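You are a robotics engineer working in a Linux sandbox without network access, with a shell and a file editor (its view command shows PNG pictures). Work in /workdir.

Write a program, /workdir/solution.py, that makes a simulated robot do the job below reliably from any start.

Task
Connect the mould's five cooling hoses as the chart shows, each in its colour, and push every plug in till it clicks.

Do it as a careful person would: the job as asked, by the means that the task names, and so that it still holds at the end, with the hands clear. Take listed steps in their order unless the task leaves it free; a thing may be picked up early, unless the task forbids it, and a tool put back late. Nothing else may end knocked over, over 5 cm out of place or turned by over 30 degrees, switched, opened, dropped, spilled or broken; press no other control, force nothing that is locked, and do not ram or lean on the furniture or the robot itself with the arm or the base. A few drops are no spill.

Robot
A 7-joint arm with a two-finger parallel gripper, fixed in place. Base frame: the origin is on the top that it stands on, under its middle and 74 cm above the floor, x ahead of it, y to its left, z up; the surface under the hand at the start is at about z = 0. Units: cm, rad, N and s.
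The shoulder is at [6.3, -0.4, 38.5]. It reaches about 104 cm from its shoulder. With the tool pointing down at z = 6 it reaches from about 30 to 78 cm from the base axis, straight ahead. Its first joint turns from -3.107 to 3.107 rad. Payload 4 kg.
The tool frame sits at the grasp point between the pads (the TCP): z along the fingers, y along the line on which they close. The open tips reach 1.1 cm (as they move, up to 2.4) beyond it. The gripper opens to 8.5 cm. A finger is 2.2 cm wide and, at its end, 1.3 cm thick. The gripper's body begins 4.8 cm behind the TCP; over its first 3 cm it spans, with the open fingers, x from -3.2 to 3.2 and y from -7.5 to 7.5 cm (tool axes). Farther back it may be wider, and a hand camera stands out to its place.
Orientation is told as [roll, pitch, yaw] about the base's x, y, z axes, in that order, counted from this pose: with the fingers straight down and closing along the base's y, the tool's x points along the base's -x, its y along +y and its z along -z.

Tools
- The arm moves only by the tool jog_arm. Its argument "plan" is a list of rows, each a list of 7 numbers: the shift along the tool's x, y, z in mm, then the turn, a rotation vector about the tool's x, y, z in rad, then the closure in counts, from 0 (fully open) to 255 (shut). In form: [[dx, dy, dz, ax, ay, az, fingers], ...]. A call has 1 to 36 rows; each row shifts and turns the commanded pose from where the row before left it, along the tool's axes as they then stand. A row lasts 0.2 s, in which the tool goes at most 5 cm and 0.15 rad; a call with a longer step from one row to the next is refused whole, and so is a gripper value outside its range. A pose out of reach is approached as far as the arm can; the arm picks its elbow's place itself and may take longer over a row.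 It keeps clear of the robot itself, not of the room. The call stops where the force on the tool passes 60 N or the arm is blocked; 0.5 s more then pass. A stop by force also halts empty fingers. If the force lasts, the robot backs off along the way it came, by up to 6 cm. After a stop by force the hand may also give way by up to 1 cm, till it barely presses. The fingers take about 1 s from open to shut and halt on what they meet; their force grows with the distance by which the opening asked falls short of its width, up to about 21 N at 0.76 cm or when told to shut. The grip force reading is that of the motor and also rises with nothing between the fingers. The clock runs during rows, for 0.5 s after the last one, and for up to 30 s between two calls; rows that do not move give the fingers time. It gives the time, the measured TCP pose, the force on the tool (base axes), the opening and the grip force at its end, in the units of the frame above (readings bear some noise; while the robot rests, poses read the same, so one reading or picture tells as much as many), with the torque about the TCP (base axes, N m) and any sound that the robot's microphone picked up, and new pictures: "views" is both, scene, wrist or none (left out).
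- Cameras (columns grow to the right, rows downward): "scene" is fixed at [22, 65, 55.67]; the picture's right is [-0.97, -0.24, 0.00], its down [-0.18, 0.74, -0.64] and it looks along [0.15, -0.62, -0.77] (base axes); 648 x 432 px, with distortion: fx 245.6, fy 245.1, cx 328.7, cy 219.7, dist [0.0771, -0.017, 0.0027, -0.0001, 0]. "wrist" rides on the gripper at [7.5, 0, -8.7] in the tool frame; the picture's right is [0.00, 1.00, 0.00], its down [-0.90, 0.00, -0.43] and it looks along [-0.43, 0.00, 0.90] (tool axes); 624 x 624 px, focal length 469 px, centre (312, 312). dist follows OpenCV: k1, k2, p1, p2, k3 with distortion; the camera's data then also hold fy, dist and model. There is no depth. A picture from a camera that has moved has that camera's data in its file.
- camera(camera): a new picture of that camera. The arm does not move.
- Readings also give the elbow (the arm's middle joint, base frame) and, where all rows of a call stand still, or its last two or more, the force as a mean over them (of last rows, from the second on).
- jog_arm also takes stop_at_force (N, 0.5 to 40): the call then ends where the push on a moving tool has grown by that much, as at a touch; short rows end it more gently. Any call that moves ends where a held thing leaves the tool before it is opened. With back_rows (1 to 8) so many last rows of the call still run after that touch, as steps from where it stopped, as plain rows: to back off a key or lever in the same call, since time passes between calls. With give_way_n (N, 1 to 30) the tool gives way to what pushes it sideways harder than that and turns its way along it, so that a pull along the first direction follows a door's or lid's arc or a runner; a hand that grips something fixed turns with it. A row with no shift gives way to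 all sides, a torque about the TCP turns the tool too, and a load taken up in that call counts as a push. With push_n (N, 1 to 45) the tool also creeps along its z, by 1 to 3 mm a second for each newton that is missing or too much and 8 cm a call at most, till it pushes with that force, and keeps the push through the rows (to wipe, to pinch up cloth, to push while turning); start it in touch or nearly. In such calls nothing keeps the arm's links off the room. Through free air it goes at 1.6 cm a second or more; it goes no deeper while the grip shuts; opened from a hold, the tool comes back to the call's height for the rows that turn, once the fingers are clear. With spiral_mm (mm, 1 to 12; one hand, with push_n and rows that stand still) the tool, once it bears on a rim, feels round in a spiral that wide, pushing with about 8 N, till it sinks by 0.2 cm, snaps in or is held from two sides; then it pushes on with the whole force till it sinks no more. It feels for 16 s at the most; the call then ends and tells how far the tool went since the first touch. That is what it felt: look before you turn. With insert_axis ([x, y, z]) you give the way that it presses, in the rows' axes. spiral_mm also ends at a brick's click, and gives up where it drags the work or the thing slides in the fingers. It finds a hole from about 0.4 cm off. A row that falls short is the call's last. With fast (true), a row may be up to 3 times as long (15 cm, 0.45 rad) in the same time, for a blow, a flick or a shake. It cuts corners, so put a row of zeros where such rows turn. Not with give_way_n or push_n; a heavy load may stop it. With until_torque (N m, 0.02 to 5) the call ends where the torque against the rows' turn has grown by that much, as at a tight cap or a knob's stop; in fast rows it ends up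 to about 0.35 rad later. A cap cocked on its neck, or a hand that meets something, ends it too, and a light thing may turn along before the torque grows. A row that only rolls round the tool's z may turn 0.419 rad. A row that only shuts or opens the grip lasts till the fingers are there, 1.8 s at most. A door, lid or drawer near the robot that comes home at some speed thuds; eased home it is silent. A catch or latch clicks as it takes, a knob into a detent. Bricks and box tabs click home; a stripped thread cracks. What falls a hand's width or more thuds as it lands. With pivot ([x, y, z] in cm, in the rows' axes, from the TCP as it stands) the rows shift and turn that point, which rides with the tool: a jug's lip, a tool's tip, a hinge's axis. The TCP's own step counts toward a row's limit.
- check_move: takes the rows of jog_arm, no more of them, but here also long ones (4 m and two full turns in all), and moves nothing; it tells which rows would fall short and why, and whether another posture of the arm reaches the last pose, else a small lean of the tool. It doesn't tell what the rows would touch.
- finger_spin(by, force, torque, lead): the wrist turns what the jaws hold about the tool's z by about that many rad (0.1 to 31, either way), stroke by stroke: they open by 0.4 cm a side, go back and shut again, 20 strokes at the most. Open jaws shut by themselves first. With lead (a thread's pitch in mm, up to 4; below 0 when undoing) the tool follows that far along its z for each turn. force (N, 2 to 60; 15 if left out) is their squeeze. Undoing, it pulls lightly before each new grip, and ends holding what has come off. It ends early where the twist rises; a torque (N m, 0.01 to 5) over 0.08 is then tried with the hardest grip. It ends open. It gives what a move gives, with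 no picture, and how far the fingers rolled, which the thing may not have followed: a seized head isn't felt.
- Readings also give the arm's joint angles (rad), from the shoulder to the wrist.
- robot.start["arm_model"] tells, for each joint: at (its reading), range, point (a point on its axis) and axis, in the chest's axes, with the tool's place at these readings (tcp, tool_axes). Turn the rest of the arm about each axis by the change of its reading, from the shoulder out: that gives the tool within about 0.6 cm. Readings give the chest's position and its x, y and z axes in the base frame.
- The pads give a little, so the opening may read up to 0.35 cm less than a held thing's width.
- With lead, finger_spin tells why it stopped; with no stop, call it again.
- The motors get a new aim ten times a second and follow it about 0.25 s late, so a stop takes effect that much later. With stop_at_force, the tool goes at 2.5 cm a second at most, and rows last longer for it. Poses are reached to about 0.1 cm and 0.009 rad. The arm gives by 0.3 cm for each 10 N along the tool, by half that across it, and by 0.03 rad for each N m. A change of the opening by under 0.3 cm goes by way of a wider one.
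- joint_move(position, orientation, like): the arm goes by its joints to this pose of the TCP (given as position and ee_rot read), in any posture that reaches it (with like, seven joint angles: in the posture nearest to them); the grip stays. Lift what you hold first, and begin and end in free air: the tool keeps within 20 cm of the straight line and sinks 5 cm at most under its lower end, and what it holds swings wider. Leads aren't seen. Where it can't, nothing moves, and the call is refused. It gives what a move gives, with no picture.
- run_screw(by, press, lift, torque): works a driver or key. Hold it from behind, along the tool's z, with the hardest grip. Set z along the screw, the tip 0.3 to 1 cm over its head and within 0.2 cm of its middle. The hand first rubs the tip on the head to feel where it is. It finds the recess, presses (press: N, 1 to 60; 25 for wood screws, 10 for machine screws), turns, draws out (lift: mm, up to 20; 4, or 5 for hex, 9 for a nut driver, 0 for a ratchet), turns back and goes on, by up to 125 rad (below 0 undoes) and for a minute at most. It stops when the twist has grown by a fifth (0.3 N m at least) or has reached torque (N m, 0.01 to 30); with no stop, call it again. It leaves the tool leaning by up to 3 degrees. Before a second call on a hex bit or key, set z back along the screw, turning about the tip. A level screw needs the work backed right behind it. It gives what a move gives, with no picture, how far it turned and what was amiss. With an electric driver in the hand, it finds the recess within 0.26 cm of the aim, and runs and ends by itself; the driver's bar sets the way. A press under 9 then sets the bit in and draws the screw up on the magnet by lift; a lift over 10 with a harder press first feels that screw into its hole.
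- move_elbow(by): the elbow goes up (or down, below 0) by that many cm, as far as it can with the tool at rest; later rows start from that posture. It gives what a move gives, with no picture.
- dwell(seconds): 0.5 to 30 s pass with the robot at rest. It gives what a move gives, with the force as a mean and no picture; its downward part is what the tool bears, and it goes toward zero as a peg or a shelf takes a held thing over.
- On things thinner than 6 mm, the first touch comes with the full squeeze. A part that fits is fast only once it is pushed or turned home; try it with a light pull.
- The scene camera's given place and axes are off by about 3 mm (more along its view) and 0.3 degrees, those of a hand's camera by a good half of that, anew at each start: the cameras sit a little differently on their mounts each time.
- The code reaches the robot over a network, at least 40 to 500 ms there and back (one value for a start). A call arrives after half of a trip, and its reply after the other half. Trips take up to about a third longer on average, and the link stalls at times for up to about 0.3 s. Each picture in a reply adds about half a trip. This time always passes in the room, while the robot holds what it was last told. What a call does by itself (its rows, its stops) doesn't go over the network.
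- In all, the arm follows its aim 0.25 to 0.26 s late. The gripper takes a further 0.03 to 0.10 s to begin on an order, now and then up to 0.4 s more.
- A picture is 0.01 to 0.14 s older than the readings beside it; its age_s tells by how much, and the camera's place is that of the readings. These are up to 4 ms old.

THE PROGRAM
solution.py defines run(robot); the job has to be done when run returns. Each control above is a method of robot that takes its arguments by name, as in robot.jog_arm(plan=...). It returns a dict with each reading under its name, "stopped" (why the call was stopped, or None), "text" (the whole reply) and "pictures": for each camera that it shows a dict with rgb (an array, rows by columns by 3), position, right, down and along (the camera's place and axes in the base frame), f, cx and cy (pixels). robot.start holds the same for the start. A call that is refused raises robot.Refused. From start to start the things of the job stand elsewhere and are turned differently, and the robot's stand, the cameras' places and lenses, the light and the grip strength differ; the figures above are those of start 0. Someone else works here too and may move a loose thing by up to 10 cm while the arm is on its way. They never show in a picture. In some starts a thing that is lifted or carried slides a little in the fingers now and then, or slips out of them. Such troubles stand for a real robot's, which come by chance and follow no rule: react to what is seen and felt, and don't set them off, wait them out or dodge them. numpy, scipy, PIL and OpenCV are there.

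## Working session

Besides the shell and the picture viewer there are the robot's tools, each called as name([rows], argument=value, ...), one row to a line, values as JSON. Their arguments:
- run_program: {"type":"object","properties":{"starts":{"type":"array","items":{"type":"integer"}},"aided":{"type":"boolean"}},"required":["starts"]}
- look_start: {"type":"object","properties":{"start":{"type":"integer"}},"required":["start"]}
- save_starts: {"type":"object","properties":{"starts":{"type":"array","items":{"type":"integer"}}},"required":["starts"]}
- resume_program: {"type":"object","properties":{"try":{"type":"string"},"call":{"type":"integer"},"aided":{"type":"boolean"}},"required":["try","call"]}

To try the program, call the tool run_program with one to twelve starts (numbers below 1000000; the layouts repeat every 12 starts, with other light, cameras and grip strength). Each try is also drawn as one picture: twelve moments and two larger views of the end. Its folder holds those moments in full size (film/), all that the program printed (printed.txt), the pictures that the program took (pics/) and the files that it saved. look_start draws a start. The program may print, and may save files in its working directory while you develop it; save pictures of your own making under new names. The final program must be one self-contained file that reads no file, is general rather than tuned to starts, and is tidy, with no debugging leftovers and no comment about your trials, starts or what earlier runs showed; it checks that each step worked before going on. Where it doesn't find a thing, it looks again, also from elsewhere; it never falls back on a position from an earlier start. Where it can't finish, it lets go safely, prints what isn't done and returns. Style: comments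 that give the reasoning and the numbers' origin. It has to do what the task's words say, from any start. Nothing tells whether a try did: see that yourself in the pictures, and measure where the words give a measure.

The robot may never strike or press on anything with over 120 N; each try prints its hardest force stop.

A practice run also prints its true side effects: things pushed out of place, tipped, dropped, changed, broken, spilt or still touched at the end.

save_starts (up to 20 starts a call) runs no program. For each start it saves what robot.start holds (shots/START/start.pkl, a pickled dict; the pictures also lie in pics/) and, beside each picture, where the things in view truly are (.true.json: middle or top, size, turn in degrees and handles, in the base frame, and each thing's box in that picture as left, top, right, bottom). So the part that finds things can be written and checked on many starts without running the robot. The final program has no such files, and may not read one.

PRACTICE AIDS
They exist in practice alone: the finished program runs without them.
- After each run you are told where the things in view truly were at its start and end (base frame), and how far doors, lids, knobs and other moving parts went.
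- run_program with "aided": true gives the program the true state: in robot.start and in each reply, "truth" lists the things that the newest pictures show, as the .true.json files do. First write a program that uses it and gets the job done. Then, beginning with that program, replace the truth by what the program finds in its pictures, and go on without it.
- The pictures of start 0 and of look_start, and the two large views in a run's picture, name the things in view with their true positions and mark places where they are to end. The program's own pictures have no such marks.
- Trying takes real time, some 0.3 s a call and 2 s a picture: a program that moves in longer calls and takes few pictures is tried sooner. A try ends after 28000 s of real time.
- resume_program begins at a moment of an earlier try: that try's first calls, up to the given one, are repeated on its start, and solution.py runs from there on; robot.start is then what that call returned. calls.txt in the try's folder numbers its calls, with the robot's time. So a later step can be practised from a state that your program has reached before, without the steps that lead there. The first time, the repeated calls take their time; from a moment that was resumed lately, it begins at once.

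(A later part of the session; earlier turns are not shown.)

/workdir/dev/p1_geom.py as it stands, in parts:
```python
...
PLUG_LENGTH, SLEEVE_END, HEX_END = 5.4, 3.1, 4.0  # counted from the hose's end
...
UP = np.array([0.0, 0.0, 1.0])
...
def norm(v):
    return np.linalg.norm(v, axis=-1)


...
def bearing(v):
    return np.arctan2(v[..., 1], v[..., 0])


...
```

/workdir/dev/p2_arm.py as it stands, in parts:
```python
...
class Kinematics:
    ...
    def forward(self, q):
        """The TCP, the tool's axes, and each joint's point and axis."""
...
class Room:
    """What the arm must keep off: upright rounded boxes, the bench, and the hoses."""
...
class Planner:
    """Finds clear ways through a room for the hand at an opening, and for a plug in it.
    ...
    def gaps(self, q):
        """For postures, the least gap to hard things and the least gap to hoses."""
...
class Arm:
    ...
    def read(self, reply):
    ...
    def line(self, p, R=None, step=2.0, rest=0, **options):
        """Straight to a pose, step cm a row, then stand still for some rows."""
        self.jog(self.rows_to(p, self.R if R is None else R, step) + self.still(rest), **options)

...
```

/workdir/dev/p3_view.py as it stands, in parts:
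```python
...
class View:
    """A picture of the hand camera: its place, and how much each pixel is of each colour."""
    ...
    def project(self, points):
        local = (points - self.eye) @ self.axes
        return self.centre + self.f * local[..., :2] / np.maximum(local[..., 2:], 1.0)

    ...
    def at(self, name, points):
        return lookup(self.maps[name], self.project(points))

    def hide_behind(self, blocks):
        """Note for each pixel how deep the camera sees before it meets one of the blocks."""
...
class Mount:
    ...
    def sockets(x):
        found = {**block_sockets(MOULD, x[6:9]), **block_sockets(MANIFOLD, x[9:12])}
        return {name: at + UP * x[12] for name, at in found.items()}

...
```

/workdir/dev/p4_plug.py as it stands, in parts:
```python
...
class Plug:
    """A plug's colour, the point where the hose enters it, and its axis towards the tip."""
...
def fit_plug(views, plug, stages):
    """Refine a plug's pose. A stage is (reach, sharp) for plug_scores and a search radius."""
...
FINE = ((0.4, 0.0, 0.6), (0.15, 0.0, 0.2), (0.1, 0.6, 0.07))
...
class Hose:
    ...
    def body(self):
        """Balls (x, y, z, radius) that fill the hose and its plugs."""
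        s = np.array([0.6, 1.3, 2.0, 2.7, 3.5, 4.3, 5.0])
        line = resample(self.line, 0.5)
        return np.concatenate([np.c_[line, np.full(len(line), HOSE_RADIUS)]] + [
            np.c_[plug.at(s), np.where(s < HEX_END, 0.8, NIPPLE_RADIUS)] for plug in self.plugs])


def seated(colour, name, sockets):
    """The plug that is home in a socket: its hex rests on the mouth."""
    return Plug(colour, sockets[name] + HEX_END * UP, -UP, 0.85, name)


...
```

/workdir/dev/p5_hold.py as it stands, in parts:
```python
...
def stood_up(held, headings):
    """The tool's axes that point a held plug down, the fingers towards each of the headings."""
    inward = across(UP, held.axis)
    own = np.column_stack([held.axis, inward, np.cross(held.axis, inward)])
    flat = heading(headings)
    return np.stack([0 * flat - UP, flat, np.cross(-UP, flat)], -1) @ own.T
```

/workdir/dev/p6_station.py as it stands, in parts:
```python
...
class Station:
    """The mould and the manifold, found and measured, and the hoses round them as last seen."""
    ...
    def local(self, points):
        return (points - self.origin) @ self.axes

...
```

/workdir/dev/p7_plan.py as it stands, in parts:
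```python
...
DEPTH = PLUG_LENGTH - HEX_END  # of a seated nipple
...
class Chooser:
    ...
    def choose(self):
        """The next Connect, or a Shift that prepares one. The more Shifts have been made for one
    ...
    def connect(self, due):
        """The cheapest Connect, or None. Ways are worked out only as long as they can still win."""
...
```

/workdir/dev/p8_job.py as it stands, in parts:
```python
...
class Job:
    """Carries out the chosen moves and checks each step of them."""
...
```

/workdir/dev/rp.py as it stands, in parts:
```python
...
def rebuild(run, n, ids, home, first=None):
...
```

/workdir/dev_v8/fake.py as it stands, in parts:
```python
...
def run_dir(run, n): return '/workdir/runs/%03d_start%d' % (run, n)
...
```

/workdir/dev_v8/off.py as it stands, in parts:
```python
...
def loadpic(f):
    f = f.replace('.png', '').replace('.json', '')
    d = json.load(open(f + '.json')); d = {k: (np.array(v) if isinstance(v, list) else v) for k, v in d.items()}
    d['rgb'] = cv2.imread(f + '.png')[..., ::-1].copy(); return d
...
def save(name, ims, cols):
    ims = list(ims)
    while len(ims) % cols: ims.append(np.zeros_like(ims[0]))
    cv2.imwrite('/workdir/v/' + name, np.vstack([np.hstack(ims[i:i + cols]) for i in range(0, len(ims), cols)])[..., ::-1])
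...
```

View /workdir/v/a.png

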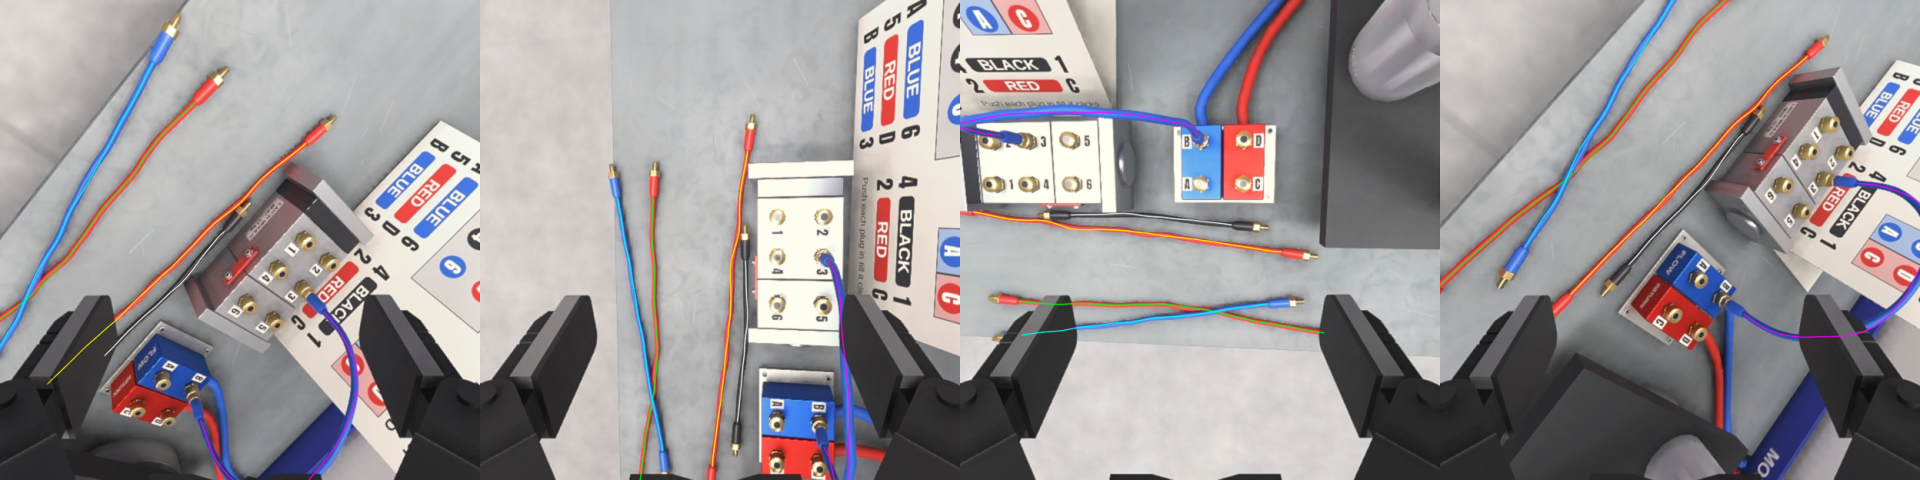

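View /workdir/runs/039_start90/film.png

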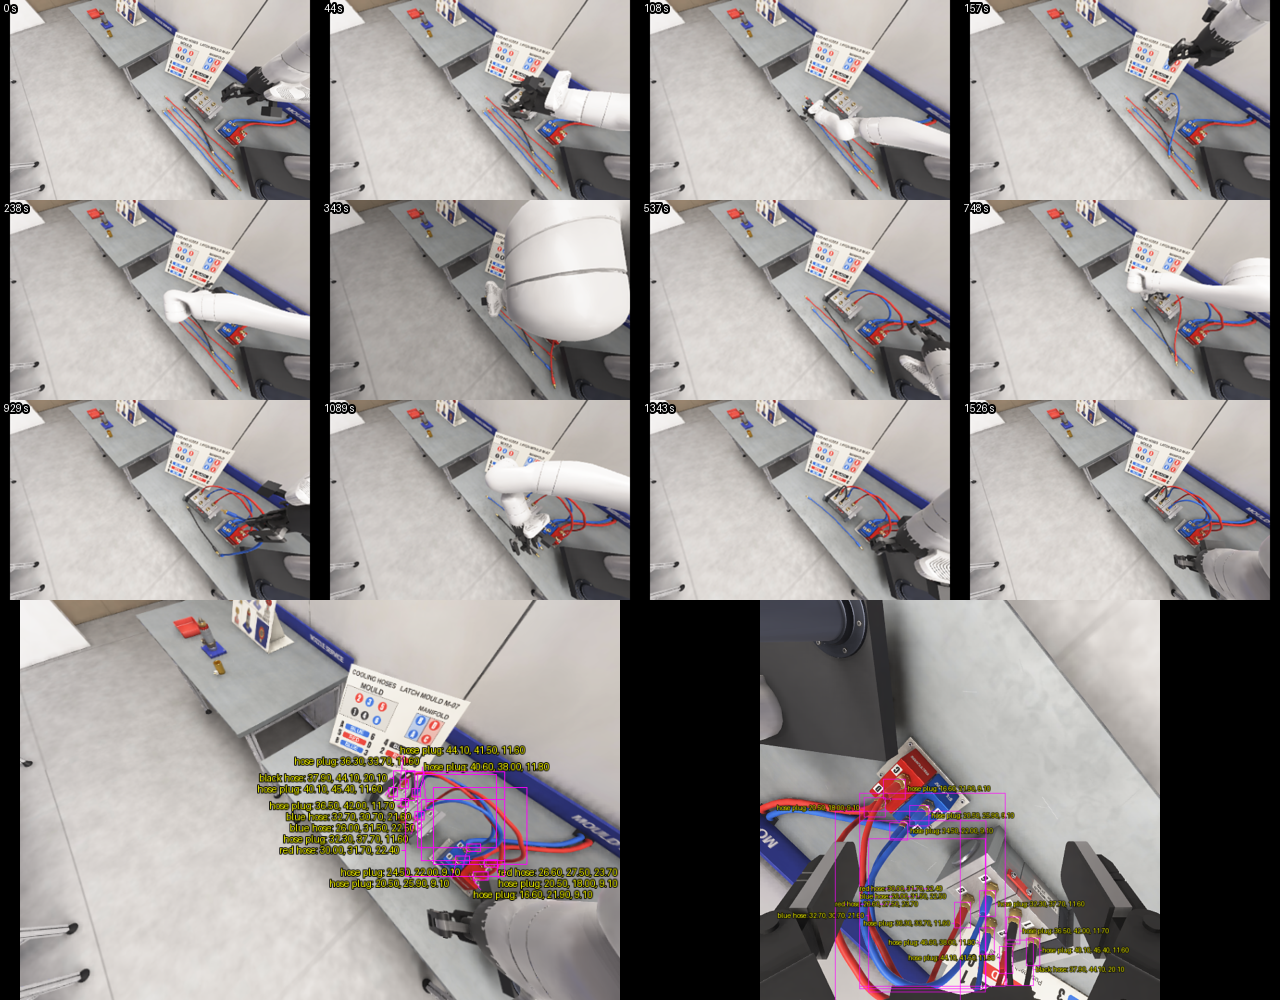

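```bash
cd /workdir; cat > dev/cl.sh <<'E'
python3 - $1 $2 <<'P'
import sys
L=[l.split() for l in open('/workdir/runs/%s_start%s/calls.txt'%tuple(sys.argv[1:3]))]
print(''.join((f" {l[0]}@{float(l[1]):.0f} " if l[3]=='camera' else l[3][0] if l[3]!='jog_arm' else '.') for l in L))
P
E
sh dev/cl.sh 039 90
```

```text
.jj 4@10 j 6@14 jjj 10@27 jj 13@33 jjjjjjj 21@48 jjjj 26@59 jj 29@63 .jjj 34@92 jj 37@96 .....jjjj 47@117 ...........jj. 62@153 j 64@157 jjj 68@170 jj 71@174 .jj 75@186 j 77@189 .....jj 85@207 ............jj. 101@244 j 103@248 jjj 107@261 jj 110@265 .jjjjj 117@286 jj 120@290 .....jjjj 130@310 ...........jj. 145@346 j 147@350 jjj 151@362 jj 154@367 j 156@376 jj 159@381 jj 162@386 jjj 166@394 .jjj.....jjj....jjj. 187@453 j 189@457 jjj 193@469 jj 196@474 .jjj 201@486 jj 204@489 .....jjjjj 215@508 ...........jj. 230@542 jj 233@548 jj 236@554 jjj 240@561 .jjjjjj......j.j.j.j.j.j.j.j......jj. 278@678 jj 281@682 jjjjjj 288@696 jj 291@701 .jjjjj 298@717 jj 301@720 .....jjjj 311@740 ...........jj. 326@774 jj 329@779 jj 332@785 jj 335@790 .jj 339@798 j 341@801 .....jjj 350@820 ...........jj. 365@855 jj 368@860 jj 371@865 jjj 375@873 .jjjjjj......j.j.j.j.j.j.j.j......jj. 413@971 jj 416@975 jjjjjj 423@988 jj 426@995 .jjj......j.j.j.j.j.j.j.j......jjj. 462@1111 jj 465@1116 jj 468@1121 jjj 472@1128 .jjj 477@1149 j 479@1151 .....jjjdj 490@1174 .......................jj. 517@1233 j 519@1237 jjj 523@1250 jj 526@1254 .jjj 531@1271 jj 534@1275 .....j 541@1288 ...........jj. 556@1323 j 558@1327 jjj 562@1340 jj 565@1345 .jj 569@1356 j 571@1359 .....jj 579@1379 ...........jj. 594@1412 j 596@1416 jjj 600@1429 jj 603@1434 .jjjjj 610@1449 jj 613@1452 .....jj 621@1469 ...........jj. 636@1504 j 638@1509 jjj 642@1521 jj 645@1526 
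```

```bash
cd /workdir/dev; cat > /tmp/a.py <<'E'
import sys; sys.argv = sys.argv[:1]
exec(open('/workdir/dev/rp.py').read())
job, views = rebuild(39, 90, [62, 64, 68, 71], '3'); st = job.station; d = run_dir(39, 90)
files = sorted(glob.glob(d + '/pics/*wrist.png'), key=lambda f: int(os.path.basename(f).split('_')[0]))
num = dict(zip([0] + [int(l.split()[0]) for l in open(d + '/calls.txt') if 'camera' in l], files))
ims = []
for ids in ([62,64,68,71], [101,103,107,110], [230,233,236,240], [365,368,371,375], [462,465,468,472], [517,519,523,526], [556,558,562,565], [636,638,642,645]):
    vs = [View(loadpic(num[i]), st.mount, 8.5) for i in ids]
    for v in vs: v.hide_behind(st.blocks.boxes)
    s = seated('blue', '3', st.sockets); f = fit_plug(vs, s, FINE[1:]); print(ids[0], f.at(3.1) - s.at(3.1), '%.2f' % f.score)
    v = min(vs, key=lambda v: norm(st.local(v.eye) - (5, 33, 44))); u, w = v.project(st.sockets['3'] + UP).astype(int)
    ims.append(cv2.resize((np.clip(v.rgb, 0, 1) * 255).astype(np.uint8)[max(0,w-50):w+50, max(0,u-50):u+50], (300, 300), interpolation=cv2.INTER_CUBIC))
ims += [cv2.resize(loadpic(num[i])['rgb'], (300, 300), interpolation=cv2.INTER_AREA) for i in (490, 517, 519, 526)]
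save('a.png', ims, 4)
E
OMP_NUM_THREADS=1 python3 /tmp/a.py | tail -8; grep -h "HEARD" ../runs/03[1-6]*/log.txt | awk '{print $2,$3}' | sort | uniq -c; grep -c "HELD BACK" ../runs/03[3-6]*/log.txt | grep -v ":0"
```

```text
62 [0.07 0.03 0.09] 0.50
101 [ 0.05 -0.01  0.06] 0.53
230 [ 0.08 -0.07 -0.01] 0.49
365 [ 0.1  -0.06  0.1 ] 0.49
462 [ 0.06 -0.01  0.08] 0.53
517 [ 0.15 -0.04  0.28] 0.46
556 [ 0.16 -0.03  0.25] 0.47
636 [ 0.2  -0.01  0.28] 0.45
      2 pop at
      5 thud at
      2 thud, thud
../runs/036_start64/log.txt:1
```

View /workdir/v/a.png

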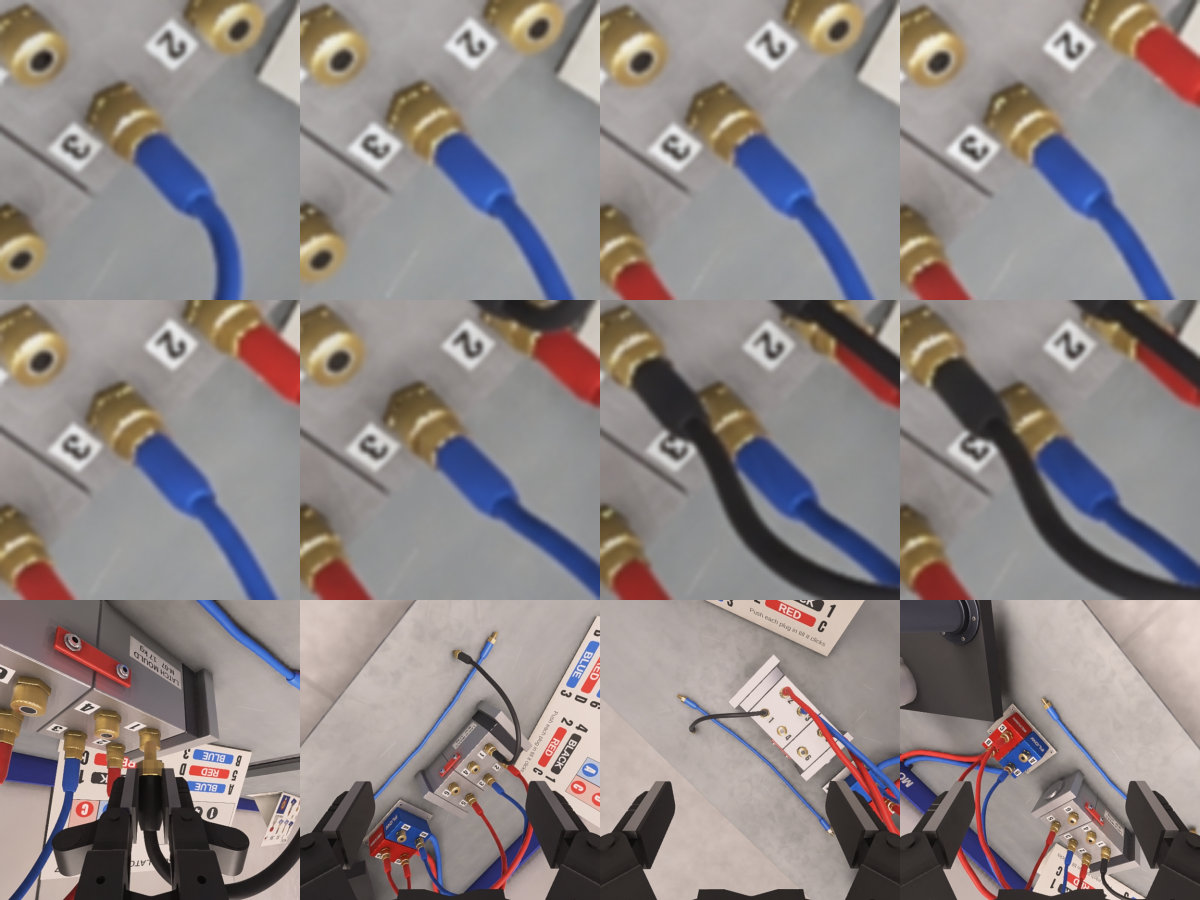

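```bash
cd /workdir/dev; cat > /tmp/a.py <<'E'
import sys; sys.argv = sys.argv[:1]
exec(open('/workdir/dev/rp.py').read())
job, views = rebuild(39, 90, [462,465,468,472], 'B3D5C2'); st = job.station
Station.picture = lambda s, **k: None
fit_plug = lambda v, p, st: Plug(p.colour, p.back, p.axis, .9)
Job.check_held = lambda s, h: h
def seat(s, h, p, n):
    R = stood_up(h, bearing(s.arm.R[None, :, 2]))[0]; s.arm.line(st.sockets[n] - DEPTH * UP - R @ h.at(PLUG_LENGTH), R); s.arm.robot.trail.clear(); s.arm.robot.trail.append(s.arm.q)
Job.seat = seat
log_plug = lambda *a: None
move = job.chooser.choose(); job.connect(move)
for h in st.hoses:
    pl = Planner(st.arm.kin, Room(st.fixed.boxes, h.body()), st.axes[:, 1], 2.8)
    print(h.colour, h.plugs[0].socket, pl.gaps(np.array(job.arm.robot.trail))[1].round(1))
print(st.local(st.arm.kin.forward(np.array(job.arm.robot.trail))[0]).round(0).tolist())
E
OMP_NUM_THREADS=1 python3 /tmp/a.py | tail -22 | cut -c1-900
```

```text
    red 0.16 [12 21  1] 0.84 [-43  21   1] 0.76 top 1
    blue 0.19 [-36  17   1] 0.82 [10 17  1] 0.84 top 1
    blue 0.15 [-34  23   1] 0.82 [13 25  1] 0.88 top 1
    black 0.23 [-24  18   1] 0.72 [ 5 10  1] 0.81 top 1
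survey 2 4 views t 0 cpu 11
    red 0.44 D 5 top 34
    red 0.33 2 C top 27
    blue 0.34 3 B top 26
    blue 0.15 [21 14  1] 0.84 [-26  12   1] 0.87 top 1
    black 0.20 [-27  17   1] 0.77 [ 4 18  1] 0.82 top 1
  prove black 0 1 least 2.2 risk 0.5 total 2.2
CONNECT black 0 1 price 2.2 risk 0.5 lean 45
  at grip [ 0.  0. -0.] None
  opening 1.47
  side 135 fall 52
  leave [-1.86 -1.94 19.5 ] [ 6.81  0.4  39.59] False
red D [ 3.   3.   3.   3.   3.   3.   3.   3.   3.   1.8  0.1 -1.4 -1.1 -1.   0.1  1.6  3.   3.   3.   3.   3.   3.   3. ]
red 2 [ 3.   3.   3.   3.   3.   3.   3.   3.   3.   2.4  1.3 -0.3 -0.8 -1.  -1.5  0.3  2.   3.   3.   3.   3.   3.   3. ]
blue 3 [ 3.   3.   3.   3.   3.   3.   3.   3.   2.1  0.9  0.5  0.5 -0.7 -0.1  1.8  3.   3.   3.   3.   3.   3.   3.   3. ]
blue None [3. 3. 3. 3. 3. 3. 3. 3. 3. 3. 3. 3. 3. 3. 3. 3. 3. 3. 3. 3. 3. 3. 3.]
black 1 [0.6 0.6 1.1 2.3 3.  3.  3.  2.7 2.8 3.  3.  3.  3.  3.  3.  3.  3.  3.  3.  3.  3.  3.  3. ]
[[4.0, 4.0, 13.0], [4.0, 4.0, 13.0], [3.0, 5.0, 14.0], [2.0, 6.0, 16.0], [2.0, 7.0, 17.0], [1.0, 8.0, 18.0], [0.0, 6.0, 18.0], [-0.0, 4.0, 19.0], [-1.0, 3.0, 19.0], [-1.0, 1.0, 19.0], [-1.0, -0.0, 19.0], [-2.0, -2.0, 20.0], [-1.0, -2.0, 21.0], [-0.0, -2.0, 23.0], [1.0, -1.0, 25.0], [1.0, -1.0, 27.0], [2.0, -1.0, 29.0], [3.0, -1.0, 30.0], [4.0, -0.0, 32.0], [4.0, -0.0, 34.0], [5.0, -0.0, 36.0], [6.0, 0.0, 38.0], [7.0, 0.0, 40.0]]
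```

```bash
cd /workdir; ls; ls dev; wc -l dev/p*.py solution.py; cmp solution.py final_v1.py && echo same
```

```text
__pycache__
dev
dev_v1
dev_v2
dev_v3
dev_v4
dev_v5
dev_v6
dev_v7
dev_v8
final_v1.py
pics
runs
shots
solution.py
start0
v
base0.py
chk.py
cl.sh
crop.py
dbg.py
e1.py
e2.py
e3.py
e4.py
e5.py
e6.py
e7.py
e8.py
e9.py
ed.py
exp.py
fake.py
falls.pkl
kin.py
lg.sh
mk.sh
mont.py
o.py
off.py
p1_geom.py
p2_arm.py
p3_view.py
p4_plug.py
p5_hold.py
p6_station.py
p7_plan.py
p8_job.py
rp.py
sm.sh
st.py
station.pkl
strip.py
sv.py
t1.py
t10.py
t11.py
t12.py
t13.py
t14.py
t15.py
t16.py
t17.py
t18.py
t19.py
t2.py
t20.py
t21.py
t22.py
t23.py
t24.py
t25.py
t26.py
t27.py
t28.py
t3.py
t4.py
t5.py
t6.py
t7.py
t8.py
t9.py
u.py
x1.py
   124 dev/p1_geom.py
   393 dev/p2_arm.py
   228 dev/p3_view.py
   399 dev/p4_plug.py
    75 dev/p5_hold.py
   210 dev/p6_station.py
   368 dev/p7_plan.py
   292 dev/p8_job.py
  2063 solution.py
  4152 total
same
```

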